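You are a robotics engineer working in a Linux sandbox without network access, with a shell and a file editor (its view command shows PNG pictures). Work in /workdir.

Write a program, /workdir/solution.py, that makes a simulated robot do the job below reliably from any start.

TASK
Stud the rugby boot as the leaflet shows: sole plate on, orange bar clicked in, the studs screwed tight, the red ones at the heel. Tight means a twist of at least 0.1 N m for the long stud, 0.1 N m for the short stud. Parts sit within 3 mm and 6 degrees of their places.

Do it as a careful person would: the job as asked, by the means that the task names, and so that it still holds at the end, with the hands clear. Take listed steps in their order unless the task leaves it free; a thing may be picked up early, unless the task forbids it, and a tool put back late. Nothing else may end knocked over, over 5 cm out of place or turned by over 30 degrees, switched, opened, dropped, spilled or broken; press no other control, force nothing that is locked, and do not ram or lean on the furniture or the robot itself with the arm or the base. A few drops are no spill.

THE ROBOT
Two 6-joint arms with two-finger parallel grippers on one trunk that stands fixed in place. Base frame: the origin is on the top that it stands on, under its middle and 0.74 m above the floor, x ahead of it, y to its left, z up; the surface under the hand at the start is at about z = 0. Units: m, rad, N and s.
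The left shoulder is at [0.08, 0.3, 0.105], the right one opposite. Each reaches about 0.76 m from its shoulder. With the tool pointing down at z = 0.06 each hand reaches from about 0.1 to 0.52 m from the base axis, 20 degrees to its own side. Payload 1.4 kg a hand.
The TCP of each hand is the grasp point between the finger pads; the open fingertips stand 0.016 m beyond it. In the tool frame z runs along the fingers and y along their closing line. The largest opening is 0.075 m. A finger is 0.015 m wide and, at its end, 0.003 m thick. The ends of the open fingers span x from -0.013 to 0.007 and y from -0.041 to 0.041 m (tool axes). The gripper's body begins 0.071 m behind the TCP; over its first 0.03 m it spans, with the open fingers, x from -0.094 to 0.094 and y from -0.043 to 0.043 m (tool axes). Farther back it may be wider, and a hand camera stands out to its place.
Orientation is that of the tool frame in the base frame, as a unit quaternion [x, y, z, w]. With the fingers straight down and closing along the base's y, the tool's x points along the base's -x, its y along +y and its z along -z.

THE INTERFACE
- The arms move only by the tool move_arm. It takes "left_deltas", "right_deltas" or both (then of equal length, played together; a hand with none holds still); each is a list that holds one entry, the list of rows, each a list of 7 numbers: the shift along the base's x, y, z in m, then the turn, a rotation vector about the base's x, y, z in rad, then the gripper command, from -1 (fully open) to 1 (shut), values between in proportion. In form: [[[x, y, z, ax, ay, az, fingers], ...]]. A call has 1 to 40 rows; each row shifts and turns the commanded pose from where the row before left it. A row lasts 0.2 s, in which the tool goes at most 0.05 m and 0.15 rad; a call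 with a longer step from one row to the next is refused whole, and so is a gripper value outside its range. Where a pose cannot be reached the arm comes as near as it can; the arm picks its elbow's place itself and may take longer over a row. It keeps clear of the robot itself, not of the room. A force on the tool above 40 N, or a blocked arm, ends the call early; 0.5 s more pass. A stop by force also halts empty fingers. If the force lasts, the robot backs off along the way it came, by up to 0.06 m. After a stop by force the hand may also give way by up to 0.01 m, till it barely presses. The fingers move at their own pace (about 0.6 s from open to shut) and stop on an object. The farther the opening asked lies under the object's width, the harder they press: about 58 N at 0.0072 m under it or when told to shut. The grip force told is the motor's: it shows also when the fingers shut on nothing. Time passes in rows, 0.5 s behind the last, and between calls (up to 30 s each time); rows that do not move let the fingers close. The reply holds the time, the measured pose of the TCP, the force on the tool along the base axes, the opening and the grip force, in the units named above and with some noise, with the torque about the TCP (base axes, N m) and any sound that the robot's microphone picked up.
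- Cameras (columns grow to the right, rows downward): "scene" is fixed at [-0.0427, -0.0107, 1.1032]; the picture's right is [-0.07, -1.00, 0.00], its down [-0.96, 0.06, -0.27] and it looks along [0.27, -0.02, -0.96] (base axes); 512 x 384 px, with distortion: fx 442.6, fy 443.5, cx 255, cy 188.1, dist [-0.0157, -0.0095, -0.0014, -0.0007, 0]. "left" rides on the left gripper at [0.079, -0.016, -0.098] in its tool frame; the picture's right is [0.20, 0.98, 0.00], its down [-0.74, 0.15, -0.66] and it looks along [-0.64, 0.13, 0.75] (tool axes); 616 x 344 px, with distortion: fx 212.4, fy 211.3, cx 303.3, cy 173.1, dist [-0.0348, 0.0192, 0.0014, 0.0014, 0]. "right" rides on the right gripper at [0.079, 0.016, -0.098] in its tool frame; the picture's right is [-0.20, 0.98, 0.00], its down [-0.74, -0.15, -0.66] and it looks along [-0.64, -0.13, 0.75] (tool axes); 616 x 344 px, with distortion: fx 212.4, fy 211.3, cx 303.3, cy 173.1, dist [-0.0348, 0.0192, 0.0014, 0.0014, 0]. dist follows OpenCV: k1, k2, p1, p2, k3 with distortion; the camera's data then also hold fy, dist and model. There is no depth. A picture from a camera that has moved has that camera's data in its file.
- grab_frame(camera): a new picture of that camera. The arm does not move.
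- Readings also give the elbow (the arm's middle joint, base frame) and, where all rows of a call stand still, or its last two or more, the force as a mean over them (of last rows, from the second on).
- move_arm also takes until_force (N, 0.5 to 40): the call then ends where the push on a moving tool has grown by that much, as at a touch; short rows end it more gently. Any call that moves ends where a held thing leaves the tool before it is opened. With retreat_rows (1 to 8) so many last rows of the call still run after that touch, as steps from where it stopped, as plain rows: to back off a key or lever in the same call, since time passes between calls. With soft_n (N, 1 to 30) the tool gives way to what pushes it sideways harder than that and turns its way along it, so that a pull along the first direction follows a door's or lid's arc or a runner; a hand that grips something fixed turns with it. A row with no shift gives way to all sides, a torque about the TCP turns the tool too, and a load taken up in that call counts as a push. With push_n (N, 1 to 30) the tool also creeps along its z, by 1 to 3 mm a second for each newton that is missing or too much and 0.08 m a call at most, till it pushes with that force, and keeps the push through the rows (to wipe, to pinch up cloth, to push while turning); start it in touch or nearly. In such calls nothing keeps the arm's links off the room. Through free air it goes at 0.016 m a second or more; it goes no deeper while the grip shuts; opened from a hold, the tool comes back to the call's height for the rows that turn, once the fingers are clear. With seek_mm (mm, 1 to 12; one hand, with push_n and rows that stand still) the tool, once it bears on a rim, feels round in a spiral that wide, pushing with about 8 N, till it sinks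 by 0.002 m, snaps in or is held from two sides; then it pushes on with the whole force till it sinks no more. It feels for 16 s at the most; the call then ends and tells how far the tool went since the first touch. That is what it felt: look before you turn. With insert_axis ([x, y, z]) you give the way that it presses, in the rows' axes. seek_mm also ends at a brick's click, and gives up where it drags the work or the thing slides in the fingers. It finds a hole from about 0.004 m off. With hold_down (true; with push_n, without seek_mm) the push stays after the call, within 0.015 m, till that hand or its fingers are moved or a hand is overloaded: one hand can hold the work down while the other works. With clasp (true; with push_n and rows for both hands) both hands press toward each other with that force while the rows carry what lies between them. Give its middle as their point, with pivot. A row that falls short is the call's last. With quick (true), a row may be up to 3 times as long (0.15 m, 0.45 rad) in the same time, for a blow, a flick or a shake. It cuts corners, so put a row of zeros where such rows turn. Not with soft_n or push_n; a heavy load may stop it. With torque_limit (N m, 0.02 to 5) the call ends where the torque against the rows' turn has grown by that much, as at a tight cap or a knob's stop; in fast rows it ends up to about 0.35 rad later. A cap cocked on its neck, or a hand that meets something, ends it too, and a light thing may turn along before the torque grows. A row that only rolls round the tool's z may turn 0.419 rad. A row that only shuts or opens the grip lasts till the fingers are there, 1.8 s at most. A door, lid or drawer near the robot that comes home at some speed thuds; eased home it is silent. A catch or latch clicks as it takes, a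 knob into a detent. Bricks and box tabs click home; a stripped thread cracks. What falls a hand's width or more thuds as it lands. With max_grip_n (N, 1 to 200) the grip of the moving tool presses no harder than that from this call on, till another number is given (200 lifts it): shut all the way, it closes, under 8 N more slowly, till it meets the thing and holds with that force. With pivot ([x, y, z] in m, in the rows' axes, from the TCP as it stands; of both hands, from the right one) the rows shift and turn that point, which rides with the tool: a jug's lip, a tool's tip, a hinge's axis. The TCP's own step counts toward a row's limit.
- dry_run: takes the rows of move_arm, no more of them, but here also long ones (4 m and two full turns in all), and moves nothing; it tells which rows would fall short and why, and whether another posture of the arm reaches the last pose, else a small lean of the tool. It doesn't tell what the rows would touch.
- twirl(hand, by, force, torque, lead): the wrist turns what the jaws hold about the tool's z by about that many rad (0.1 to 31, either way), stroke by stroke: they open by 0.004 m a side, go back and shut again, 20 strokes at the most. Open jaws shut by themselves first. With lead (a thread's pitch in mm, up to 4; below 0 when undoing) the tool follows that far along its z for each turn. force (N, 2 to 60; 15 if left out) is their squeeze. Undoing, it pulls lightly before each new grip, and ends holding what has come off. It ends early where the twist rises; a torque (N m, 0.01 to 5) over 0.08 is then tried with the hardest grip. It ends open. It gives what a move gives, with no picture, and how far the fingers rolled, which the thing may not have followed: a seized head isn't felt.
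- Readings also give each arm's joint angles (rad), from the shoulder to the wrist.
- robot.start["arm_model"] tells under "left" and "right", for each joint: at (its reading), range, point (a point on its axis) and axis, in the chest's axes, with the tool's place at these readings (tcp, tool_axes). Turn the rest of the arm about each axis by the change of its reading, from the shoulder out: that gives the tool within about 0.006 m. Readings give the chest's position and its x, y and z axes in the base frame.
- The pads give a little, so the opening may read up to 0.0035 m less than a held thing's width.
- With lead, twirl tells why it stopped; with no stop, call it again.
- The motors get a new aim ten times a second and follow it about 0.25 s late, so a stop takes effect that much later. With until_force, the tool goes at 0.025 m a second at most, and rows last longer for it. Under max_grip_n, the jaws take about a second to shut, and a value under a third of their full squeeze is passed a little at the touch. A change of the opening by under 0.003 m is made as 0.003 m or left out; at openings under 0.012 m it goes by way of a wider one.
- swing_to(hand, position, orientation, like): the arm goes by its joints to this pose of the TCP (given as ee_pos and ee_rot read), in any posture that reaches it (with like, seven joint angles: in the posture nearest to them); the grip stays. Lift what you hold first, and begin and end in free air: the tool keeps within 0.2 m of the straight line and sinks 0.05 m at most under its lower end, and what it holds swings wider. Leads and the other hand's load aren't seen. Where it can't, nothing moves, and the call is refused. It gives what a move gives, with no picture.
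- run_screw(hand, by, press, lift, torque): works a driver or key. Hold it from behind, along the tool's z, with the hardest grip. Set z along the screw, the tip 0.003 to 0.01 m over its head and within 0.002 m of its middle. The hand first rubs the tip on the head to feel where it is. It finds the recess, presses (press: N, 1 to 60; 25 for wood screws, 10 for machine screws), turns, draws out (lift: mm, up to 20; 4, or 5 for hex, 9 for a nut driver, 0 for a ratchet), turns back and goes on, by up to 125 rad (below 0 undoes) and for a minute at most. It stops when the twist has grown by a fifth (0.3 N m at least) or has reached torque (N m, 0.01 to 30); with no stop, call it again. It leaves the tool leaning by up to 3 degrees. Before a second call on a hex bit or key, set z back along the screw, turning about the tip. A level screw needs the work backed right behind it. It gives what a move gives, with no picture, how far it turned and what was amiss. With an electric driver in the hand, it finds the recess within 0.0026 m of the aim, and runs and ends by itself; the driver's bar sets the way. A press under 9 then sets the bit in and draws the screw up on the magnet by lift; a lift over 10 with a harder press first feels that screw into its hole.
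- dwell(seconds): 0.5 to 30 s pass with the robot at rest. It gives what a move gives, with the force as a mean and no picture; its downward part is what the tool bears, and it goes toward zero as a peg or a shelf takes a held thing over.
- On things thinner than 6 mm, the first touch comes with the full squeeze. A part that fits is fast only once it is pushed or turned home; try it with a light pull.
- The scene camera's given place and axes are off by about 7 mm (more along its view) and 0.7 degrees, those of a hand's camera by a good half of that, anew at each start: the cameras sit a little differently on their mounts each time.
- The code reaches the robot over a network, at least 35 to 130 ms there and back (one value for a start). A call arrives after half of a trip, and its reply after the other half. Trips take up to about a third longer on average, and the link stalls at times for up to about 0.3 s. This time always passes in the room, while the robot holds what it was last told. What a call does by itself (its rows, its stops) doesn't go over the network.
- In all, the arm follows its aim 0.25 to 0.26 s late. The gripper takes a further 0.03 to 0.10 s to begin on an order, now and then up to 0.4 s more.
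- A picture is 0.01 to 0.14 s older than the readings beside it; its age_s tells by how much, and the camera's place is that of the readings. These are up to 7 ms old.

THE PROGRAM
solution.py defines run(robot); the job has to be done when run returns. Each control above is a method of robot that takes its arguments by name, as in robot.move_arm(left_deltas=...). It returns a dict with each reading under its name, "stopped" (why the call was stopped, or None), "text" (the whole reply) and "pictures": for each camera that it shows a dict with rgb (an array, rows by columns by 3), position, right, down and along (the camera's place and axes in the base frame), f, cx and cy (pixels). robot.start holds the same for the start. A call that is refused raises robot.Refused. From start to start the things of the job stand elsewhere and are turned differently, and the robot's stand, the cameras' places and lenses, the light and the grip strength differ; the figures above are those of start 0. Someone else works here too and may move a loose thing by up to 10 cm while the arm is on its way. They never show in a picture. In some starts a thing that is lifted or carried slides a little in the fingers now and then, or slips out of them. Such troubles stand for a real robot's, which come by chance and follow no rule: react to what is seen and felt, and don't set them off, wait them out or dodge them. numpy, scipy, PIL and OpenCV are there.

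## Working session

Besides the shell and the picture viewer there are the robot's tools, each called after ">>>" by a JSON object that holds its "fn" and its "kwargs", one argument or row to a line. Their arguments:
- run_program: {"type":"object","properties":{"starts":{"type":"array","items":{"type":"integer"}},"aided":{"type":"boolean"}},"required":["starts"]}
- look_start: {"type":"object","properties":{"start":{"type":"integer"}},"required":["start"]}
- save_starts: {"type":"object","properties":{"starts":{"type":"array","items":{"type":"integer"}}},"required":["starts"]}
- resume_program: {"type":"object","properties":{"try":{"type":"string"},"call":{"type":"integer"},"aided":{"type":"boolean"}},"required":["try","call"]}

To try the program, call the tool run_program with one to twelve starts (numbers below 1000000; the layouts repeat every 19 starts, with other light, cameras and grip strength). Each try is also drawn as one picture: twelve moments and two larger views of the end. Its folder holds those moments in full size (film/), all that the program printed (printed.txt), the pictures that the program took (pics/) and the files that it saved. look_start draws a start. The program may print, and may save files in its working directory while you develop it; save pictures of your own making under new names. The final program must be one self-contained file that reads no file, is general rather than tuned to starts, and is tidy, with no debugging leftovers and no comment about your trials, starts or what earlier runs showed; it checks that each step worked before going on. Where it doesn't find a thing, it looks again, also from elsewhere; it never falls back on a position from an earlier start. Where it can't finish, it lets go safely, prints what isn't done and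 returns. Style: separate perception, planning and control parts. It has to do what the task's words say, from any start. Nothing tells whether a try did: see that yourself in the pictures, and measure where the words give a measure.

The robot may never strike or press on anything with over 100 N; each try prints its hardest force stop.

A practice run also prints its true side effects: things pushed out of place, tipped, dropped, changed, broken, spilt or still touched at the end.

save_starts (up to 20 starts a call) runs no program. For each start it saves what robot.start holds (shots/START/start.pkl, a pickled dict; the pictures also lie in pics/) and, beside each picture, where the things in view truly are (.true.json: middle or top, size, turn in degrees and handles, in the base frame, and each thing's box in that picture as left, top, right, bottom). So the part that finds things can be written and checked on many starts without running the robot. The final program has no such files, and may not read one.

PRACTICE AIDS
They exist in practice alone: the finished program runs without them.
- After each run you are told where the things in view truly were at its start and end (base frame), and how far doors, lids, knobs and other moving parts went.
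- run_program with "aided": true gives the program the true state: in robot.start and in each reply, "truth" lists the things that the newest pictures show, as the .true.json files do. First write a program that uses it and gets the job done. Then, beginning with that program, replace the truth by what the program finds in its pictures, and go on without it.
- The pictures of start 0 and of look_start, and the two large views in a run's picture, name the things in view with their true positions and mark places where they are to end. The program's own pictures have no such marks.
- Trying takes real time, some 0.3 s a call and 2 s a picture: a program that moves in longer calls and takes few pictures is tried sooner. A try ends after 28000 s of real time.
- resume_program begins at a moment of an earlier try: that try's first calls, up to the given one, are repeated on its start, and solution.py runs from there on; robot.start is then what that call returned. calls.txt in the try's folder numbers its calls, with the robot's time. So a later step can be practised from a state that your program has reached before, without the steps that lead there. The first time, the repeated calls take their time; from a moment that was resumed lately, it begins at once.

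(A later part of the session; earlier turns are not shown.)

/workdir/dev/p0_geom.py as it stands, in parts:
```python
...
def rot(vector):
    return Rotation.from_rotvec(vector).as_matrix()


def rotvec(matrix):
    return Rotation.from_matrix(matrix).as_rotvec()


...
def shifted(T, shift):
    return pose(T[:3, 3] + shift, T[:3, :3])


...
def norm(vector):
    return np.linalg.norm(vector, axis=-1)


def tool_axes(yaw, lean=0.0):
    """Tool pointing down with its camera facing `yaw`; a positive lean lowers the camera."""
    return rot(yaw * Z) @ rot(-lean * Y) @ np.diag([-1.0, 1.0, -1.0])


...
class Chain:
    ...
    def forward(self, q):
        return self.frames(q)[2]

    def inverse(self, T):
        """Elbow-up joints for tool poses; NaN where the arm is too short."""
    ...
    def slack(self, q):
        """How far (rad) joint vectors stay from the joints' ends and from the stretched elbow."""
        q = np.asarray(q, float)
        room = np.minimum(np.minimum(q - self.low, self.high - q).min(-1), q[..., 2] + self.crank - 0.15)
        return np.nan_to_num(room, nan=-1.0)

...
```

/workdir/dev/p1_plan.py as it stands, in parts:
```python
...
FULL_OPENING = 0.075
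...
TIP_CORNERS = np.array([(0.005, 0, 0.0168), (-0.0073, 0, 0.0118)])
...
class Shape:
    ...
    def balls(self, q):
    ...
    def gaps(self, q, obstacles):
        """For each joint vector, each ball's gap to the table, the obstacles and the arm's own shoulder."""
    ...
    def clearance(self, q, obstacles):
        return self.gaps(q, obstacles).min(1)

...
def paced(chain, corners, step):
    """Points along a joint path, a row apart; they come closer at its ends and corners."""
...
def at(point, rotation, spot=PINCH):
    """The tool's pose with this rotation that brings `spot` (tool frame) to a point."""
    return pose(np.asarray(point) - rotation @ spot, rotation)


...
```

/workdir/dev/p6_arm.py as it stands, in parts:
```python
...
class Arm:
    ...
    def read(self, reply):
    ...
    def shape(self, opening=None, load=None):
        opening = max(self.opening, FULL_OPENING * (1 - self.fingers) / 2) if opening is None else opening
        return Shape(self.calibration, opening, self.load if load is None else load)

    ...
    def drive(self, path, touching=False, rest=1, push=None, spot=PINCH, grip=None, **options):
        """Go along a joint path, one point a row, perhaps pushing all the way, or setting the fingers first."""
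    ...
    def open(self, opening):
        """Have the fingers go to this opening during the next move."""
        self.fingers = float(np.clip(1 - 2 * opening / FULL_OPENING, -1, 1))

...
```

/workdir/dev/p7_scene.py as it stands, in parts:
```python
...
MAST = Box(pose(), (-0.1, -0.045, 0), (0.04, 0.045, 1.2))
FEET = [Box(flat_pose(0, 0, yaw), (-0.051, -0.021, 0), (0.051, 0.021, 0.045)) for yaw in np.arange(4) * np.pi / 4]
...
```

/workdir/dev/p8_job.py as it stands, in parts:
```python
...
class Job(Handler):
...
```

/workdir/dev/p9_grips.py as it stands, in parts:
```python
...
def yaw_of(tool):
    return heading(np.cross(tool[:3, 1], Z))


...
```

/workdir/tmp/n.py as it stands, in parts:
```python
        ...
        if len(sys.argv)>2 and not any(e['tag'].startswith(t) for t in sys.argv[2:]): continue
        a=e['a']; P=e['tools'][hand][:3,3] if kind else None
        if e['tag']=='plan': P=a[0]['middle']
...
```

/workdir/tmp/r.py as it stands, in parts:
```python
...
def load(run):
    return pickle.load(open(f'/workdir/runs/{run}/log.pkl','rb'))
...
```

```bash
cd /workdir; python tmp/n.py 030_start0 | grep -v "stroke: [0-9]*[1-46-9] " | cut -c1-150; python tmp/n.py 030_start4 | cut -c1-150
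```

```text
== 030_start0
83 plan: plate[509, 339, 17] y-9 t0 s0 L m1.13 30>30  || [509, 336, 15] y-9 t0
98 at part: plate[509, 339, 17] y-9 t0 s0 0.5 [-0.4,-0.3,-1.2]  || [509, 336, 15] y-9 t0
99 gripped: 43.5  || [509, 337, 15] y-9 t0
106 in hand: plate T[-0.7, -0.5, -0.4][0.1, -0.2, -0.1] 0.8  || [368, 5, 189] y-89 t1
114 hover: 1.0 [-0.2,-0.4,-0.0]  || [366, 0, 149] y-90 t1
116 lowered: [-0.8,-0.2,-0.1] [1.2,2.1,-2.3,-1.3]  || [366, 0, 141] y-90 t1
119 plate off: [1.2,-0.8,-0.6] [-0.8,-0.5,-0.8,-0.5,-0.8,-0.5] True  || [366, 0, 140] y-90 t0
123 plan: bar[252, 108, 7] y-119 t0 s83 R m1.33 35>35  || [256, 108, 7] y61 t0
144 at part: bar[253, 108, 7] y-119 t0 s50 1.1 [0.2,-0.2,1.2]  || [256, 108, 7] y61 t0
145 gripped: 12.6  || [257, 108, 7] y60 t0
152 in hand: bar T[-0.1, -0.6, -0.4][-0.8, -0.1, -0.2] 32.2  || [369, 35, 164] y89 t2
156 hover: 0.5 [-4.8,-1.2,8.3] [116.8,171.8,-9.5]  || [370, 40, 160] y90 t13
157 dipped: [-4.5,-0.5,4.2] [107.4,166.5,-10.6]  || [370, 39, 155] y89 t12
159 tucked: [-4.6,1.8,1.3] [109.1,184.2,-16.9]  || [368, 40, 153] y89 t13
160 tucked: [-3.3,1.8,-0.4] [-2.4,183.8,-2.2]  || [368, 38, 150] y89 t11
162 tucked: [1.2,-0.1,0.0] [4.0,174.9,1.4]  || [369, 35, 150] y90 t10
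164 tucked: [1.8,-0.7,0.8] [5.2,1.1,-5.8]  || [369, 36, 146] y89 t1
168 pressed: 13.0 True [-0.4,0.0,-4.6,-0.3,4.7,7.4] [-1.9,-1.7,-4.2]  || [369, 37, 145] y89 t0
172 bar done:  || [369, 37, 145] y89 t0
179 plan: long[428, -171, 8] y1 t100 s37 R m0.30 -10>-10 ST [186, 93]  || [430, -173, 9] y2 t100
186 at part: long[428, -172, 8] y1 t100 s42 1.0 [1.0,0.7,0.0]  || [430, -173, 9] y2 t100
187 gripped: 27.0  || [430, -173, 9] y2 t99
207 plan: long[185, 92, 8] y-117 t100 s34 L m0.81 -30>70  || [189, 93, 9] y-117 t100
228 floor: 3.8  || [189, 93, 9] y-117 t100
228 at part: long[185, 93, 8] y-117 t100 s53 0.6 [-0.3,-1.4,1.6]  || [189, 93, 9] y-117 t100
229 gripped: 18.0  || [186, 94, 9] y-116 t101
238 in hand: long T[0.3, -0.5, 0.3][-0.5, -0.4, -0.4] 50.0  || [392, 104, 183] y180 t2
243 tap: [4.0,0.0] [4.6,-0.7] [6.4,-0.6,-0.9] [-3.4,-18.7,-1.3,-10.8,5.9,-0.8]  || [401, 105, 157] y-179 t2
247 tap: [0.0,0.0] [0.4,-0.3] [1.4,-0.7,-1.1] [0.2,-18.7,-0.0,-6.6,0.9,-2.7]  || [396, 105, 157] y179 t2
250 tap: [-0.2,0.0] [-0.6,0.4] [-0.6,0.3,-1.3] [0.3,-20.7,0.2,1.4,-2.2,-0.6]  || [394, 106, 157] y180 t3
254 tap: [-0.2,-1.0] [-0.2,-1.1] [0.8,-1.5,-1.1] [0.6,-17.8,-0.1,-6.0,0.3,-1.6]  || [395, 104, 157] y179 t3
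258 tap: [0.8,0.8] [1.1,0.9] [1.7,0.4,-1.1] [0.5,-20.2,1.0,-5.4,-1.7,-0.4]  || [396, 105, 157] y179 t2
261 tap: [-0.7,-1.0] [-0.9,-0.7] [-0.9,0.1,-2.1] [0.5,-19.8,1.6,1.5,2.2,3.0]  || [392, 105, 155] y148 t0
265 tap: [0.5,1.3] [0.1,0.7] [1.9,1.5,-0.1] [0.5,-16.7,0.6,-6.7,6.7,0.9]  || [394, 107, 157] y149 t1
270 tap: [0.3,1.5] [0.2,3.0] [1.7,2.9,-0.1] [-0.9,-21.2,0.6,-6.2,0.6,1.0]  || [394, 107, 157] y149 t1
273 tap: [0.3,1.3] [0.3,1.7] [-0.5,0.6,-2.2] [-1.5,-21.0,-0.4,7.6,-8.5,3.9]  || [392, 105, 155] y149 t0
277 tap: [-0.7,-1.5] [-0.8,-0.5] [-0.8,-0.1,-2.2] [0.8,-20.7,1.3,5.1,-2.5,-6.2]  || [392, 105, 155] y149 t0
282 tap: [-0.7,-1.5] [-0.7,-2.9] [0.6,-3.4,-0.1] [0.5,-17.3,0.6,-7.3,-1.5,-1.6]  || [393, 102, 157] y149 t1
286 tap: [-0.7,-1.5] [-0.7,-1.3] [-0.7,0.2,-2.0] [-1.6,-18.7,1.2,8.8,2.2,-3.0]  || [391, 105, 155] y149 t0
289 tap: [-0.7,-1.5] [-0.5,-1.7] [-0.2,-0.3,-1.7] [-0.2,-17.3,0.2,7.6,4.3,-0.5]  || [392, 105, 155] y150 t1
294 tap: [0.3,1.8] [-0.3,1.9] [-0.4,0.7,-2.1] [-1.2,-16.8,0.1,3.8,-6.7,3.9]  || [391, 105, 155] y149 t0
297 tap: [-1.0,-1.7] [-0.8,-1.6] [-0.2,-1.7,0.1] [0.8,-21.4,0.2,-0.2,-2.8,0.1]  || [392, 103, 157] y149 t1
301 tap: [0.3,2.0] [0.4,1.6] [-0.0,0.3,-2.2] [-1.6,-18.0,0.7,1.8,-4.4,1.1]  || [391, 105, 155] y150 t0
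306 tap: [0.0,2.0] [0.1,2.3] [0.8,-3.4,-0.1] [-2.8,-17.2,-0.2,-14.5,-14.3,5.4]  || [392, 100, 157] y148 t1
310 tap: [0.0,2.0] [-1.6,3.7] [-0.0,2.8,-0.2] [-0.2,-18.5,-0.3,-9.1,4.7,-2.8]  || [391, 107, 157] y150 t1
314 tap: [-1.7,-1.2] [-2.1,0.3] [-0.6,-0.0,0.1] [0.5,-19.2,0.5,-5.4,4.5,-2.4]  || [394, 105, 157] y151 t1
318 tap: [-2.0,-1.2] [-3.0,0.1] [-3.4,0.5,-1.9] [-1.6,-21.9,-0.1,9.3,0.4,2.0]  || [392, 105, 155] y149 t0
322 tap: [-1.7,-1.5] [-2.8,0.2] [-2.7,0.3,-1.6] [0.2,-20.8,0.1,12.3,-0.8,-2.1]  || [392, 105, 155] y150 t0
326 tap: [-1.7,-1.5] [-2.5,0.4] [-2.7,0.4,-1.5] [-0.1,-21.0,-0.1,20.1,-1.4,-3.1]  || [392, 105, 155] y151 t1
330 tap: [-1.7,-1.5] [-1.2,-2.6] [-0.0,-3.4,0.2] [0.1,-19.3,-0.0,0.1,0.3,-2.8]  || [395, 102, 157] y150 t1
335 tap: [-1.7,-1.5] [-1.7,-1.5] [0.1,-2.7,0.4] [0.2,-17.3,0.1,-5.6,1.4,-1.5]  || [395, 102, 157] y150 t1
339 tap: [-1.7,-1.5] [-2.0,-0.7] [-1.9,0.4,-2.0] [-0.2,-17.8,1.2,8.7,4.3,-1.9]  || [392, 105, 155] y150 t0
344 in hand: long T[0.8, 0.3, -0.9][-1.8, -0.0, 0.2] 42.8  || [394, 103, 187] y150 t2
348 tap: [4.0,0.0] [3.6,0.5] [3.5,0.8,-0.8] [0.1,-23.1,-1.1,2.7,-3.1,0.0]  || [397, 105, 157] y150 t1
353 tap: [0.0,0.0] [0.3,0.0] [0.3,-0.2,-0.6] [0.2,-18.2,-1.2,2.4,-2.9,-0.9]  || [394, 105, 157] y150 t2
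357 tap: [-0.7,0.5] [-0.5,0.4] [-0.7,0.4,-2.8] [0.3,-12.8,-1.1,6.6,-2.9,0.3]  || [392, 105, 155] y150 t0
361 turned: [0.0,-0.2,-1.2]  || [392, 105, 155] y111 t0
364 pulled: 1.4  || [392, 105, 155] y111 t0
366 started: -686.8  || [391, 105, 155] y111 t0
369 standing: left 0.0 523.6 [-0.2,0.9,4.5] 50.6  || [391, 105, 155] y111 t0
376 stroke: 0 [0.5,-0.6,0.1] 15.6 2.1 False  || [391, 105, 154] y91 t0
408 stroke: 5 [-0.2,0.2,-0.8] 15.6 13.6 False  || [391, 105, 154] y151 t0
442 stroke: 10 [0.2,-0.4,-0.8] 15.6 8.9 False  || [391, 105, 153] y-149 t0
477 stroke: 15 [0.2,-0.6,-0.4] 15.6 -0.9 False  || [391, 105, 152] y-90 t0
512 stroke: 20 [0.2,-0.2,-1.1] 15.6 11.5 False  || [391, 105, 152] y-29 t0
546 stroke: 25 [0.5,-0.2,-1.0] 15.6 7.0 False  || [391, 105, 151] y31 t0
586 stroke: 30 [-0.0,0.3,-0.5] 15.6 3.9 False  || [391, 105, 150] y91 t0
631 stroke: 35 [0.1,-0.1,-0.8] 15.6 9.7 False  || [392, 105, 150] y151 t0
638 tight: True 51.5  || [392, 105, 150] y140 t0
648 plan: short[425, -284, 8] y62 t90 s24 R m0.46 20>20 ST [410, -400]  || [428, -287, 9] y61 t90
660 at part: short[425, -286, 9] y61 t90 s32 1.0 [1.4,-0.5,0.4]  || [428, -287, 9] y61 t90
661 gripped: 18.0  || [430, -288, 9] y-34 t90
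677 plan: short[412, -405, 8] y-89 t90 s31 R m0.97 -30>60  || [415, -405, 9] y-89 t90
685 floor: 2.5  || [415, -405, 9] y-89 t90
685 at part: short[410, -406, 9] y-89 t90 s34 1.0 [1.3,-0.7,0.2]  || [415, -405, 9] y-89 t90
686 gripped: 18.0  || [415, -405, 9] y-143 t90
696 in hand: short T[-0.0, 0.5, -1.6][1.5, -0.0, -0.2] 17.5  || [399, -36, 177] y-150 t1
699 tap: [3.5,2.0] [3.9,1.9] [5.0,2.6,-1.4] [-0.4,-15.8,-6.9,-0.5,0.1,-0.8]  || [406, -33, 155] y-150 t0
703 tap: [0.0,0.0] [0.4,-0.1] [1.4,0.8,-1.9] [-0.6,-13.7,-7.8,-1.5,0.7,0.6]  || [402, -35, 155] y-150 t1
708 tap: [-0.2,0.0] [-0.4,-0.2] [0.4,0.4,-1.7] [0.0,-16.3,-7.5,-4.7,-1.0,5.0]  || [401, -36, 155] y-150 t1
712 tap: [-0.5,-0.7] [-1.2,-1.6] [-0.4,-0.8,-1.7] [-0.6,-15.8,-6.0,-6.6,0.7,3.9]  || [401, -37, 155] y-150 t1
716 tap: [-1.0,0.8] [-1.0,0.8] [-0.3,1.7,-1.7] [-0.3,-15.0,-5.5,-6.3,3.9,2.1]  || [400, -34, 155] y-149 t0
719 tap: [-1.2,0.3] [-1.3,0.1] [-0.5,0.9,-1.8] [-0.7,-13.3,-7.7,-5.2,3.8,2.8]  || [400, -35, 155] y-148 t0
724 tap: [1.0,-1.0] [1.0,-0.4] [1.3,0.3,-1.8] [0.1,-14.6,-6.1,-4.3,5.5,2.4]  || [402, -36, 155] y-149 t0
728 tap: [1.0,-1.2] [0.6,-1.9] [1.5,-1.7,-1.8] [-2.7,-14.5,-6.5,-5.4,6.0,3.1]  || [402, -37, 155] y-150 t1
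732 tap: [-1.7,0.0] [-3.6,-1.3] [-3.3,-1.5,-3.2] [-2.2,-12.4,-7.7,3.4,6.4,1.5]  || [397, -37, 153] y-149 t0
736 turned: [-0.9,3.3,-1.2]  || [397, -37, 153] y171 t0
739 pulled: 0.7  || [397, -37, 153] y171 t0
741 started: 373.3  || [397, -37, 153] y171 t0
744 standing: right 1221.7 523.6 [-0.1,-0.1,4.9] 39.1  || [397, -37, 153] y171 t0
749 stroke: 0 [-0.1,-0.1,-0.5] 15.9 7.0 False  || [397, -37, 152] y161 t0
766 plan: short[480, -373, 9] y-42 t90 s33 R m0.48 10>10 ST [456, -402]  || [482, -372, 9] y-43 t90
778 at part: short[479, -373, 8] y-44 t90 s30 1.0 [0.7,0.6,1.6]  || [482, -372, 9] y-43 t90
779 gripped: 18.0  || [483, -373, 9] y-74 t90
792 plan: short[456, -405, 9] y-102 t90 s27 R m0.97 -30>60  || [460, -405, 9] y-103 t90
799 floor: 1.5  || [460, -405, 9] y-103 t90
799 at part: short[455, -406, 8] y-103 t90 s35 1.1 [0.6,-0.4,-0.7]  || [460, -405, 9] y-103 t90
800 gripped: 18.0  || [459, -404, 9] y-78 t90
810 in hand: short T[0.0, 0.6, -1.2][3.2, -0.3, 0.1] 25.5  || [339, -97, 175] y-150 t1
814 tap: [3.5,2.0] [3.8,2.2] [5.9,4.3,-1.2] [-6.8,-13.4,-6.2,-13.2,4.8,-0.4]  || [347, -91, 155] y-150 t2
818 tap: [0.0,0.0] [-0.3,-0.4] [1.3,0.4,-1.6] [-1.2,-11.2,-8.7,-8.3,-0.9,1.3]  || [343, -95, 155] y-151 t1
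821 tap: [-0.2,-0.2] [-0.0,-0.1] [1.1,0.7,-1.4] [-0.6,-11.8,-8.8,-7.1,0.5,1.6]  || [343, -95, 155] y-151 t2
825 tap: [-0.5,-0.2] [-0.1,-1.0] [1.4,0.3,-1.6] [-0.3,-9.7,-9.3,-10.7,7.6,3.0]  || [343, -95, 155] y-150 t2
828 tap: [-0.5,-0.2] [-0.4,-0.4] [1.4,0.1,-1.6] [-2.7,-10.7,-8.9,-10.5,7.9,2.8]  || [343, -96, 155] y-150 t2
833 tap: [-0.5,-0.2] [0.0,-0.7] [1.6,-0.0,-1.4] [-2.1,-10.2,-10.4,-6.6,8.0,2.6]  || [343, -95, 155] y-150 t1
837 tap: [-0.5,-0.2] [-0.2,-1.3] [1.4,-0.9,-1.3] [-1.7,-11.2,-9.8,-5.4,5.8,2.5]  || [343, -97, 155] y-149 t2
841 tap: [-0.5,-0.2] [-1.2,0.2] [0.2,0.9,-1.4] [-1.0,-10.5,-10.1,-7.3,6.2,2.4]  || [342, -95, 155] y-149 t2
844 tap: [-0.7,-0.5] [-0.6,-0.9] [1.2,0.8,-1.8] [-1.5,-7.7,-8.7,-13.0,6.9,2.5]  || [343, -95, 155] y-149 t2
849 tap: [-0.7,-0.5] [0.0,-0.5] [1.5,0.1,-1.4] [-1.2,-10.9,-7.1,-6.7,5.3,2.5]  || [343, -96, 155] y-149 t3
853 tap: [-0.7,-0.5] [-1.3,-1.7] [-2.5,-0.9,-3.4] [0.5,-13.1,-5.4,3.4,12.5,7.5]  || [338, -97, 153] y-179 t0
857 turned: [-0.8,2.5,-0.8]  || [338, -97, 152] y141 t0
860 pulled: 0.9  || [338, -97, 152] y141 t0
862 started: -150.8  || [338, -97, 152] y141 t0
866 standing: right 1221.7 523.6 [-0.9,-0.1,5.5] 25.4  || [338, -97, 152] y141 t0
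871 stroke: 0 [-0.8,-0.2,-0.8] 15.6 16.4 False  || [338, -97, 152] y101 t0
== 030_start4
86 plan: plate[301, 354, 17] y16 t0 s0 L m0.50 30>30  || [294, 353, 15] y16 t0
105 at part: plate[301, 355, 17] y16 t0 s0 5.0 [-0.0,-0.3,14.9]  || [294, 353, 15] y16 t0
106 gripped: 0.0  || [294, 353, 15] y16 t0
109 trouble: the fingers missed the sole plate  || [294, 353, 15] y16 t0
117 plan: plate[301, 355, 17] y16 t0 s0 L m0.53 30>30  || [294, 353, 15] y16 t0
134 at part: plate[301, 355, 17] y16 t0 s0 3.2 [2.8,0.4,14.8]  || [294, 353, 15] y16 t0
136 gripped: 0.0  || [294, 353, 15] y16 t0
138 trouble: the fingers missed the sole plate  || [294, 353, 15] y16 t0
147 plan: plate[301, 355, 17] y16 t0 s0 L m0.53 30>30  || [294, 353, 15] y16 t0
164 at part: plate[301, 355, 17] y16 t0 s0 5.0 [-4.0,-1.7,12.5]  || [294, 353, 15] y16 t0
165 gripped: 0.0  || [294, 353, 15] y16 t0
168 trouble: the fingers missed the sole plate  || [294, 353, 15] y16 t0
```

```bash
cd /workdir; python - <<'E'
s=open('tmp/n.py').read()
s=s.replace("        a=e['a']; P=","        if e['tag']=='stroke' and e['a'][0]%35 and not e['a'][4]: continue\n        if e['tag']=='tap': e['a']=e['a'][1:3]\n        a=e['a']; P=")
open('tmp/n.py','w').write(s)
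E
python tmp/n.py 030_start3,030_start10 plan floor gripped "in hand" plate pressed pulled started standing stroke tight trouble worse gone not over| cut -c1-120; python - <<'E'
import pickle,numpy as np
np.set_printoptions(precision=3,suppress=True,linewidth=170)
L=pickle.load(open('/workdir/runs/030_start4/log.pkl','rb'))
for k,e in L:
    if k=='play' and 96<e['clock']<106: print(e['clock'],e['aim'],e['q'],e['tool'][:3,3],e['force'],e['stopped'])
E
grep -n "" runs/030_start4/calls.txt | sed -n 36,44p | cut -c1-300
```

```text
== 030_start3
83 plan: plate[315, 366, 17] y-4 t0 s0 L m1.16 25>25  || [325, 363, 15] y-4 t0
99 gripped: 43.5  || [325, 362, 15] y-4 t0
105 in hand: plate T[-0.2, -0.7, -1.3][0.2, -0.3, -0.1] 0.8  || [367, 54, 191] y-89 t1
121 plate off: [1.1,-0.1,-0.8] [-1.1,-0.6,-1.2,-0.5,-1.1,-0.5] True  || [366, 50, 140] y-90 t0
128 plan: bar[262, 243, 7] y114 t1 s85 L m1.32 35>35  || [275, 244, 7] y114 t0
138 gripped: 12.7  || [274, 243, 7] y115 t0
145 in hand: bar T[8.7, -0.0, 23.0][144.9, 0.0, -180.0] None T[361.0, 95.5, 187.4][145.7, -1.9, -89.3] 20.1  || [368, 87
145 trouble: the orange bar does not sit right in the fingers  || [368, 87, 171] y91 t2
167 plan: bar[262, 243, 7] y115 t1 s84 L m1.30 35>35  || [274, 243, 7] y115 t0
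178 gripped: 12.7  || [274, 243, 7] y115 t0
185 in hand: bar T[-0.6, 0.6, 0.6][0.7, -0.0, 0.2] 24.1  || [369, 86, 171] y90 t2
199 pressed: 13.0 True [-1.5,0.0,-2.3,-6.1,-5.7,-0.9] [-1.5,2.1,-4.2]  || [369, 87, 145] y90 t0
212 plan: long[402, -222, 24] y50 t0 s65 L m1.11 40>40  || [410, -227, 22] y-98 t0
234 gripped: 17.5  || [409, -228, 22] y-98 t0
243 in hand: long T[0.8, -0.2, -0.4][-3.6, 0.1, 0.0] 25.1  || [391, 154, 186] y-48 t1
257 pulled: 0.5  || [391, 155, 155] y-70 t0
260 started: -689.1  || [391, 155, 155] y-70 t0
262 standing: left 174.5 523.6 [0.2,-0.5,5.6] 39.7  || [391, 155, 155] y-70 t0
266 stroke: 0 [0.3,0.1,-0.1] 15.8 11.1 False  || [391, 155, 154] y-79 t0
521 stroke: 35 [0.5,-0.9,-1.3] 15.8 16.3 False  || [392, 155, 150] y-19 t0
526 stroke: 36 [-0.4,-1.0,-0.4] 15.8 851.0 True  || [391, 155, 150] y-31 t0
527 tight: True 25.2  || [391, 155, 150] y-32 t0
534 plan: short[106, 34, 9] y-153 t90 s32 L m0.45 40>40 ST [185, 143]  || [117, 33, 9] y-153 t90
542 gone: short[106, 34, 9] y-153 t90 s32  || [117, 33, 9] y-153 t90
549 plan: short[107, 34, 9] y-153 t90 s25 L m0.45 40>40 ST [185, 143]  || [117, 33, 9] y-153 t90
556 gone: short[107, 34, 9] y-153 t90 s25  || [117, 33, 9] y-153 t90
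563 plan: short[107, 34, 8] y-153 t90 s27 L m0.45 40>40 ST [185, 143]  || [117, 33, 9] y-153 t90
571 plan: short[115, 39, 8] y-152 t90 s16 L m0.47 30>30 ST [188, 50]  || [117, 33, 9] y-153 t90
575 gone: short[115, 39, 8] y-152 t90 s16  || [117, 33, 9] y-153 t90
587 plan: short[395, -275, 22] y17 t0 s26 R m1.34 30>30  || [402, -278, 20] y-98 t0
598 gripped: 15.8  || [402, -278, 20] y-101 t0
605 in hand: short T[-0.0, 0.5, -0.8][1.3, -0.0, -0.1] 19.9  || [397, 13, 172] y-32 t1
649 pulled: 1.2  || [397, 13, 153] y-71 t0
652 started: 349.2  || [397, 13, 153] y-71 t0
655 standing: right 1396.3 610.9 [0.3,-0.0,4.5] 31.9  || [397, 13, 153] y-71 t0
662 stroke: 0 [0.1,-0.3,-1.5] 15.8 9.6 False  || [397, 13, 152] y-130 t0
680 plan: short[106, 33, 8] y-153 t90 s36 L m0.45 40>40 ST [185, 143]  || [117, 33, 9] y-153 t90
696 plan: short[115, 40, 8] y-151 t90 s18 L m0.47 30>30 ST [188, 50]  || [117, 33, 9] y-153 t90
701 plan: short[108, 34, 9] y-148 t90 s17 L m0.46 40>40 ST [189, 52]  || [117, 33, 9] y-153 t90
710 gripped: 18.0  || [117, 33, 9] y-54 t90
724 plan: short[183, 42, 9] y-116 t90 s30 L m0.97 -30>60  || [192, 42, 9] y-119 t90
733 floor: 4.5  || [192, 42, 9] y-119 t90
734 gripped: 18.0  || [188, 44, 9] y-165 t91
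743 in hand: short T[0.2, -0.3, -2.4][3.4, -0.0, 0.9] 24.0  || [336, -44, 183] y-179 t1
790 pulled: 1.5  || [338, -47, 153] y149 t0
793 started: -169.1  || [338, -47, 153] y149 t0
796 standing: left 5934.1 523.6 [-0.1,-1.4,4.5] 14.9  || [338, -47, 153] y149 t0
801 stroke: 0 [0.5,-0.7,-0.8] 15.8 0.6 False  || [338, -47, 152] y130 t0
== 030_start10
83 plan: plate[425, 369, 17] y27 t0 s0 L m1.13 30>30  || [418, 365, 15] y28 t0
100 gripped: 43.4  || [419, 365, 15] y28 t0
107 in hand: plate T[-0.7, -0.5, 0.2][-0.0, 0.1, -0.1] 0.8  || [369, 3, 192] y-89 t1
123 plate off: [-0.2,0.5,-0.2] [-0.3,-0.4,-0.2,-0.2,-0.1,-0.2] True  || [366, 0, 140] y-90 t0
127 plan: bar[195, 170, 7] y-121 t0 s115 L m1.34 35>35  || [189, 168, 7] y-121 t0
137 gripped: 13.0  || [189, 168, 7] y-119 t1
144 in hand: bar T[0.5, -0.8, 0.5][-0.2, -0.2, -0.8] 31.6  || [368, 35, 173] y-89 t2
163 pressed: 19.0 True [7.7,0.0,-7.4,-6.1,-33.5,5.1] [-1.5,3.5,-5.6]  || [369, 37, 145] y-89 t1
172 plan: long[257, -67, 8] y122 t100 s46 R m0.73 -30>70  || [252, -69, 9] y122 t100
193 floor: 3.0  || [252, -69, 9] y122 t100
194 gripped: 18.1  || [250, -71, 9] y120 t99
199 trouble: it slipped from the fingers  || [260, -100, 9] y-148 t100
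211 plan: long[423, -432, 8] y84 t100 s47 R m0.73 -30>70  || [415, -436, 9] y85 t100
224 floor: 2.0  || [415, -436, 9] y85 t100
225 gripped: 18.0  || [415, -436, 9] y83 t99
235 in hand: long T[0.4, 0.2, 0.2][-2.3, 0.2, -0.0] 59.2  || [392, 105, 185] y-140 t0
322 pulled: 1.3  || [391, 105, 154] y166 t0
325 started: 539.8  || [391, 105, 154] y166 t0
327 standing: right 1396.3 785.4 [-1.8,0.5,5.1] 33.4  || [391, 105, 154] y166 t0
333 stroke: 0 [0.7,0.9,1.0] 15.7 -5.9 False  || [391, 105, 155] y170 t0
590 stroke: 35 [-0.4,0.4,-1.1] 15.7 10.5 False  || [391, 105, 150] y-129 t0
596 stroke: 36 [0.3,-2.9,-2.9] 15.7 699.6 True  || [392, 105, 150] y-150 t0
598 tight: True 60.3  || [392, 105, 150] y-153 t0
606 plan: short[161, -200, 9] y-121 t90 s44 R m0.44 -20>-20 ST [187, -228]  || [156, -198, 9] y-120 t90
617 gripped: 18.2  || [156, -199, 9] y44 t90
632 plan: short[187, -227, 8] y114 t105 s23 R m0.74 -30>75  || [181, -228, 9] y119 t90
647 floor: 2.9  || [181, -228, 9] y119 t90
648 gripped: 18.2  || [182, -230, 9] y126 t91
650 trouble: it slipped from the fingers  || [173, -234, 9] y-159 t90
662 plan: short[354, -279, 22] y177 t0 s20 R m1.32 30>30  || [347, -280, 20] y-90 t0
675 gripped: 18.0  || [346, -280, 20] y-90 t0
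682 in hand: short T[-0.5, 0.3, -0.7][1.9, -0.2, 1.0] 16.6  || [399, -35, 178] y-120 t0
700 pulled: 0.3  || [397, -37, 153] y-145 t0
703 started: 359.6  || [397, -37, 153] y-145 t0
705 standing: right 1221.7 523.6 [-0.1,0.8,4.9] 23.4  || [397, -37, 153] y-145 t0
712 stroke: 0 [0.3,0.4,3.4] 15.8 9.1 False  || [397, -37, 153] y-139 t0
727 plan: short[207, -112, 9] y-65 t90 s41 R m0.47 -0>0 ST [186, -92]  || [200, -111, 9] y-66 t90
741 gripped: 18.0  || [199, -111, 9] y-157 t90
756 plan: short[182, -91, 8] y116 t90 s47 R m0.97 -30>60  || [176, -94, 9] y116 t90
765 floor: 2.8  || [176, -94, 9] y116 t90
766 gripped: 18.0  || [176, -96, 9] y179 t90
775 in hand: short T[-0.1, 0.5, -1.1][2.0, 0.4, -0.3] 37.9  || [337, -97, 185] y-151 t1
880 in hand: short T[0.0, 0.1, 0.4][0.2, 0.1, -0.3] 33.2  || [340, -95, 182] y-120 t1
987 in hand: short T[0.1, 0.0, 0.7][0.1, 0.2, 0.1] 30.0  || [340, -96, 183] y-120 t2
1091 trouble: the stud's thread does not catch  || [342, -95, 173] y-121 t1
1117 plan: short[181, -232, 8] y108 t105 s26 R m0.63 -25>80  || [173, -234, 9] y-159 t90
1130 floor: 3.5  || [173, -234, 9] y-159 t90
1132 gripped: 18.0  || [174, -237, 9] y-160 t91
1140 in hand: short T[1.0, 0.4, -3.9][-0.4, 0.2, 0.2] 47.9  || [340, -93, 180] y150 t14
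1240 pulled: -0.4  || [338, -97, 153] y115 t0
1243 started: 366.4  || [338, -97, 153] y115 t0
1246 standing: right 1047.2 523.6 [0.7,0.1,3.9] 18.6  || [338, -97, 153] y115 t0
1251 stroke: 0 [-0.1,0.1,-1.9] 15.8 1.1 False  || [338, -97, 152] y90 t0
97.0 [ 0.229 -0.621  2.515  0.744  0.038  0.174] [ 0.218 -0.618  2.496  0.731  0.03   0.175] [0.263 0.34  0.075] [4.2, -0.4, 2.9] None
98.2 [ 0.243 -0.558  2.636  0.603  0.005  0.142] [ 0.223 -0.586  2.542  0.673  0.017  0.18 ] [0.264 0.339 0.059] [2.4, -2.5, 3.7] None
99.2 [ 0.253 -0.443  2.546  0.65   0.016  0.136] [ 0.229 -0.482  2.5    0.71   0.022  0.164] [0.262 0.341 0.051] [-3.3, -2.9, -3.4] None
100.2 [ 0.238 -0.428  2.562  0.643  0.042  0.134] [ 0.229 -0.466  2.496  0.719  0.031  0.157] [0.259 0.342 0.048] [-2.9, 0.2, -0.9] None
101.2 [ 0.238 -0.45   2.575  0.63   0.03   0.169] [ 0.227 -0.468  2.497  0.717  0.029  0.168] [0.26  0.342 0.048] [3.8, 0.9, 0.7] None
102.7 [ 0.256 -0.573  2.691  0.528  0.006  0.129] [ 0.232 -0.567  2.559  0.642  0.022  0.166] [0.265 0.342 0.052] [4.4, 0.0, 2.9] None
103.7 [ 0.242 -0.413  2.58   0.619  0.02   0.117] [ 0.227 -0.424  2.485  0.73   0.028  0.145] [0.257 0.343 0.043] [-2.0, -0.4, -3.1] None
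104.7 [ 0.237 -0.445  2.601  0.604  0.026  0.169] [ 0.227 -0.44   2.486  0.728  0.026  0.173] [0.259 0.341 0.046] [2.2, 1.2, 0.3] None
105.9 [ 0.237 -0.445  2.601  0.604  0.026  0.169] [ 0.227 -0.44   2.486  0.728  0.028  0.18 ] [0.259 0.341 0.046] [-0.3, 2.6, -1.2] None
36:36 97.0 s grab_frame
37:37 98.2 s move_arm
38:38 99.2 s move_arm
39:39 100.2 s move_arm
40:40 101.2 s move_arm
41:41 102.7 s move_arm
42:42 103.7 s move_arm
43:43 104.7 s move_arm
44:44 105.9 s move_arm
```

```bash
cd /workdir; cat > tmp/tap.py <<'E'
# taps per stud: along/across heading, height; truth in the hole frame
exec(open('/workdir/tmp/r.py').read())
for run in sys.argv[1].split(','):
    L=load(run); rows=[]; fl=None
    for k,e in L+[('note',dict(tag='end',a=[]))]:
        if k!='note': continue
        if e['tag']=='plan': hand=e['a'][1]['hand']; kind=e['a'][0]['kind']
        if e['tag']=='floor': fl=e['a'][0]
        if e['tag']=='tap':
            T=e['tools'][hand]; R=rot(-yaw_of(T)*Z); aim=R@np.r_[e['a'][1][:2],0]; sp=R@e['a'][2]
            t=min([t for t in e['truth'] if t['name']==kind+' stud'],key=lambda t:norm(np.array(t['centre'])-T[:3,3]))
            rows.append((aim[:2]*1000,sp*1000,np.array(t['centre'])*1000,t['tilt'],R,np.degrees(np.arctan2(-T[2,0],-T[2,2])),e['clock']))
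        elif rows and e['tag'] not in('turned',):
            H=np.array([(391.5,105),(348.5,105),(397,-37),(337,-37),(388,-97),(338,-97)]); y0=[t for t in L[-1][1]['truth'] if t['name']=='sole plate']; H=H+(0,y0[0]['centre'][1]*1000 if y0 else 0)
            h=H[norm(H-rows[0][2][:2]).argmin()]
            print(run,int(rows[0][6]),kind,hand,'lean %.0f'%rows[0][5],'floor',fl and round(fl*1000,1),'n',len(rows),'->',e['tag'],'truth-spot',np.mean([(r[4]@np.r_[r[2][:2]-h,0])[:2]-r[1][:2] for r in rows],0).round(1),'slide',np.mean([r[1][:2]-r[0] for r in rows],0).round(1))
            if len(sys.argv)>2: print('   ',' '.join('(%.0f,%.0f|%.1f|%.0f)'%(*(r[4]@np.r_[r[2][:2]-h,0])[:2],r[1][2],r[2][2]-150) for r in rows))
            rows=[]
        if e['tag']=='started': fl=None
E
python tmp/tap.py 030_start10 v; python tmp/tap.py 030_start3 v;  python tmp/tap.py 030_start0
```

```text
030_start10 239 long right lean 68 floor 2.0 n 19 -> pulled truth-spot [ 4.8 -1.7] slide [0.5 0.1]
    (12,-1|-1.0|7) (4,-2|-1.5|7) (5,-2|-1.0|7) (4,-4|-1.0|7) (9,-1|-1.2|7) (5,-1|-1.2|7) (3,-2|-1.2|7) (5,-2|-0.8|7) (7,-1|-0.7|7) (4,1|-1.1|7) (5,-3|-1.0|7) (5,-1|-1.2|7) (5,-1|-1.6|7) (6,-4|-1.1|7) (3,-1|-1.8|6) (7,-1|-1.5|7) (4,-4|-1.0|7) (8,-3|-1.5|7) (0,-0|-3.3|5)
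030_start10 685 short right lean 31 floor 2.9 n 3 -> pulled truth-spot [ 1.3 -0.3] slide [ 0.  -0.1]
    (6,-0|0.5|5) (3,-1|0.3|5) (0,0|-1.7|3)
030_start10 778 short right lean 61 floor 2.8 n 25 -> in hand truth-spot [4.7 0.2] slide [1.1 0.2]
    (11,-1|-0.1|5) (5,1|-0.4|5) (4,-0|-0.5|5) (6,0|-0.3|5) (5,-1|-0.4|5) (4,-0|-0.5|5) (5,1|-0.6|5) (4,-0|-0.2|5) (4,-0|-0.7|5) (5,1|-0.8|5) (2,1|-0.7|5) (5,1|-1.0|5) (4,1|-1.0|5) (5,-1|-1.1|5) (6,-1|-0.9|5) (5,2|-1.4|5) (6,-1|-1.0|5) (4,-0|-1.2|5) (5,-1|-1.3|5) (4,-1|-0.9|5) (7,3|-1.1|5) (6,2|-1.0|5) (6,-2|-0.9|5) (3,1|-1.2|5) (4,-1|-1.2|5)
030_start10 885 short right lean 61 floor 2.8 n 25 -> in hand truth-spot [ 5.4 -0.3] slide [1.8 0.1]
    (12,0|-0.8|5) (9,-1|-1.0|5) (10,-0|-1.1|5) (5,-1|-1.2|5) (9,-1|-1.2|5) (8,-1|-1.2|5) (10,1|-1.2|5) (8,-0|-1.0|5) (9,1|-1.2|5) (7,2|-1.3|5) (6,-1|-1.4|5) (5,-2|-1.5|5) (8,2|-1.7|5) (5,1|-1.5|5) (5,-1|-1.5|5) (5,-1|-1.7|5) (6,0|-1.9|5) (6,0|-1.8|5) (5,1|-1.7|5) (5,-1|-1.8|5) (5,-1|-1.7|5) (4,-0|-1.8|5) (5,-1|-1.9|5) (5,1|-1.9|5) (5,1|-2.1|5)
030_start10 991 short right lean 61 floor 2.8 n 25 -> trouble truth-spot [ 5.3 -0.4] slide [1.5 0.2]
    (11,-1|-0.5|5) (5,3|-0.4|5) (5,1|-0.6|5) (5,-1|-0.9|5) (5,-2|-0.6|5) (5,-1|-0.8|5) (5,-1|-1.1|5) (4,-0|-1.1|5) (9,-0|-1.2|5) (8,-1|-1.0|5) (9,2|-0.8|5) (7,0|-0.9|5) (5,1|-1.2|5) (5,1|-1.3|5) (5,-2|-1.4|5) (4,1|-1.3|5) (5,-2|-1.2|5) (5,-1|-1.3|5) (5,-2|-1.3|5) (8,-1|-1.2|5) (8,-2|-1.3|5) (9,-2|-1.3|5) (8,-2|-1.1|5) (5,-1|-1.3|5) (6,0|-1.0|5)
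030_start10 1145 short right lean 63 floor 3.5 n 23 -> pulled truth-spot [ 4.1 -0. ] slide [1.2 0.3]
    (9,0|-0.7|5) (4,-0|-0.7|5) (4,-0|-0.7|5) (5,1|-0.7|5) (2,-0|-0.6|4) (6,0|-0.6|5) (5,-2|-0.7|5) (4,1|-0.9|5) (5,-1|-0.6|5) (5,-2|-0.6|5) (5,-1|-0.9|5) (3,-1|-0.7|5) (10,3|-0.7|5) (7,2|-0.5|5) (3,4|-0.5|5) (4,3|-0.4|5) (5,3|-0.8|5) (5,3|-0.9|5) (3,2|-0.6|5) (8,2|-0.4|5) (4,-2|-0.6|5) (6,1|-0.5|5) (0,0|-2.1|3)
030_start3 246 long left lean 36 floor None n 2 -> pulled truth-spot [-0.3 -0.4] slide [0.  0.3]
    (4,-1|-0.3|7) (-0,-0|-1.7|5)
030_start3 608 short right lean 30 floor None n 9 -> pulled truth-spot [ 0.9 -0.5] slide [ 0.4 -0.6]
    (5,1|0.0|5) (4,-0|1.0|5) (1,1|0.9|5) (3,-1|0.8|5) (0,0|0.6|4) (0,-1|-0.2|4) (-2,2|0.6|5) (3,-5|0.9|5) (0,0|-1.5|3)
030_start3 747 short left lean 63 floor 4.5 n 10 -> pulled truth-spot [2.9 0.1] slide [ 0.2 -0.5]
    (6,-0|-1.8|5) (3,-1|-1.9|5) (2,1|-2.0|5) (4,2|-1.7|5) (2,-1|-2.0|5) (3,1|-1.8|5) (5,-1|-1.8|5) (3,2|-1.7|5) (5,0|-1.9|5) (0,0|-3.6|3)
030_start0 242 long left lean 69 floor 3.8 n 25 -> in hand truth-spot [ 1.7 -0.1] slide [ 0.6 -0.3]
030_start0 348 long left lean 68 floor 3.8 n 3 -> pulled truth-spot [ 1.8 -0.4] slide [-0.1  0.1]
030_start0 699 short right lean 60 floor 2.5 n 9 -> pulled truth-spot [ 3.7 -0.9] slide [1.  0.1]
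030_start0 813 short right lean 62 floor 1.5 n 11 -> pulled truth-spot [ 3.7 -0.7] slide [1.7 0.1]
```

```bash
cd /workdir
cat > dev/y5.py <<'E'
def work(robot):
    job=Job(robot); arm=job.arms[0]; rng=np.random.default_rng(1); out=[]
    for a in job.arms: a.drive(paced(a.chain,[a.q,np.minimum(a.q,[9,-0.25,9,9,9,9]),a.rest],0.035))
    obs=[MAST,*FEET]; shape=arm.shape(FULL_OPENING,())
    while len(out)<500:
        T=at((rng.uniform(0.0,0.36),rng.uniform(-0.15,0.55),rng.choice([0.01,0.02,0.05,0.1])),tool_axes(rng.uniform(0,6.3),rng.uniform(-0.6,1.0)))
        q=arm.chain.inverse(T)
        if arm.chain.slack(q)<0.03: continue
        g=shape.clearance(q,obs)[0]; far=shape.calibration; 
        B=shape.balls(q[None])[0]; table=(B[:,2]-shape.radii).min()
        G=shape.gaps(q,obs)[0]; own=G[G<B[:,2]-shape.radii-1e-9]
        if table<-0.01 or not len(own) or not -0.02<own.min()<0.06: continue
        up=arm.chain.inverse(shifted(T,0.12*Z)); via=up if arm.chain.slack(up)>0 else (q+arm.aim)/2-(0,0.2,0.2,0,0,0)
        path=np.vstack([np.linspace(arm.aim,via,14),np.linspace(via,q,13)[1:]]); P=arm.chain.forward(path)
        rows=[[*map(float,b[:3,3]-a[:3,3]),*map(float,rotvec(b[:3,:3]@a[:3,:3].T)),-1.0] for a,b in zip(P,P[1:])]
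        try: r=robot.dry_run(left_deltas=[rows])
        except robot.Refused as e: r={'text':'REFUSED '+str(e)}
        out.append((q,path,{k:v for k,v in r.items() if k!='pictures'}))
    pickle.dump(out,open('dry.pkl','wb'))
E
./mk dev/y5.py
```

```text
(no output)
```

>>> {"fn": "run_program", "kwargs": {
  "starts": [4]
}}

```text
start 4: the program ran to its end; ended at 49 s after 502 calls; force stops 0; side effects: none; picture: runs/031_start4/film.png
truly, at the start (base frame, m): sole plate middle [0.294, 0.353, 0.015], turned 16.0 degrees; torsion bar middle [0.201, 0.112, 0.007], turned 24.0 degrees; long stud middle [0.347, -0.228, 0.022], turned -90.0 degrees; long stud middle [0.41, -0.414, 0.009], turned 54.0 degrees; short stud middle [0.25, -0.149, 0.009], turned 37.0 degrees; short stud middle [0.14, -0.212, 0.009], turned 21.0 degrees; short stud middle [0.456, -0.229, 0.009], turned 16.0 degrees; short stud middle [0.459, -0.348, 0.009], turned -174.0 degrees; stud holder middle [0.32, -0.28, 0.008], turned -90.0 degrees; sole plate rest middle [0.293, 0.357, 0.006], turned 16.0 degrees; leaflet middle [0.619, -0.067, 0.133], turned -82.0 degrees
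truly, at the end (base frame, m): sole plate middle [0.294, 0.353, 0.015], turned 16.0 degrees; torsion bar middle [0.201, 0.112, 0.007], turned 24.0 degrees; long stud middle [0.347, -0.228, 0.022], turned -90.0 degrees; long stud middle [0.41, -0.414, 0.009], turned 54.0 degrees; short stud middle [0.25, -0.149, 0.009], turned 37.0 degrees; short stud middle [0.14, -0.212, 0.009], turned 21.0 degrees; short stud middle [0.456, -0.229, 0.009], turned 16.0 degrees; short stud middle [0.459, -0.348, 0.009], turned -174.0 degrees; sole plate rest middle [0.293, 0.357, 0.006], turned 16.0 degrees; stud holder middle [0.32, -0.28, 0.008], turned -90.0 degrees
```

```bash
cd /workdir; python - <<'E'
import pickle,glob,collections,re
o=pickle.load(open(sorted(glob.glob('runs/*_start4/dry.pkl'))[-1],'rb'))
print(o[0][2].keys())
c=collections.Counter(re.sub(r'[-\d.]+','#',r['text'])[:260] for q,p,r in o)
for k,v in c.most_common(9): print(v,k)
print([r['text'] for q,p,r in o if 'short' in r['text']][:2])
E
```

```text
dict_keys(['stopped', 'text', 'every row is in reach'])
375 every row is in reach
37 left hand would fall short: row # (row #: the arm would meet the robot's body; short by # m and # rad; no clear posture reaches the last pose from here; it does with the tool turned by [#, #, #] rad about the base axes)
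16 left hand would fall short: row #, # (row #: the arm would meet the robot's body; short by # m and # rad; no clear posture reaches the last pose from here; it does with the tool turned by [#, #, #] rad about the base axes)
14 left hand would fall short: row #, # (row #: the arm would meet the robot's body; short by # m and # rad; no clear posture reaches the last pose from here)
10 left hand would fall short: row #, #, # (row #: the arm would meet the robot's body; short by # m and # rad; no clear posture reaches the last pose from here; it does with the tool turned by [#, #, #] rad about the base axes)
9 left hand would fall short: row #, #, # (row #: the arm would meet the robot's body; short by # m and # rad; no clear posture reaches the last pose from here)
7 left hand would fall short: row #, #, #, #, # (row #: the arm would meet the robot's body; short by # m and # rad; no clear posture reaches the last pose from here; it does with the tool turned by [#, #, #] rad about the base axes)
7 left hand would fall short: row #, #, #, # (row #: the arm would meet the robot's body; short by # m and # rad; no clear posture reaches the last pose from here; it does with the tool turned by [#, #, #] rad about the base axes)
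5 left hand would fall short: row # (row #: the arm would meet the robot's body; short by # m and # rad; no clear posture reaches the last pose from here)
["left hand would fall short: row 25 (row 25: the arm would meet the robot's body; short by 0.012 m and 0.035 rad; no clear posture reaches the last pose from here; it does with the tool turned by [0.349, 0.384, 0.017] rad about the base axes)", "left hand would fall short: row 23, 24, 25 (row 23: the arm would meet the robot's body; short by 0.026 m and 0.087 rad; no clear posture reaches the last pose from here)"]
```

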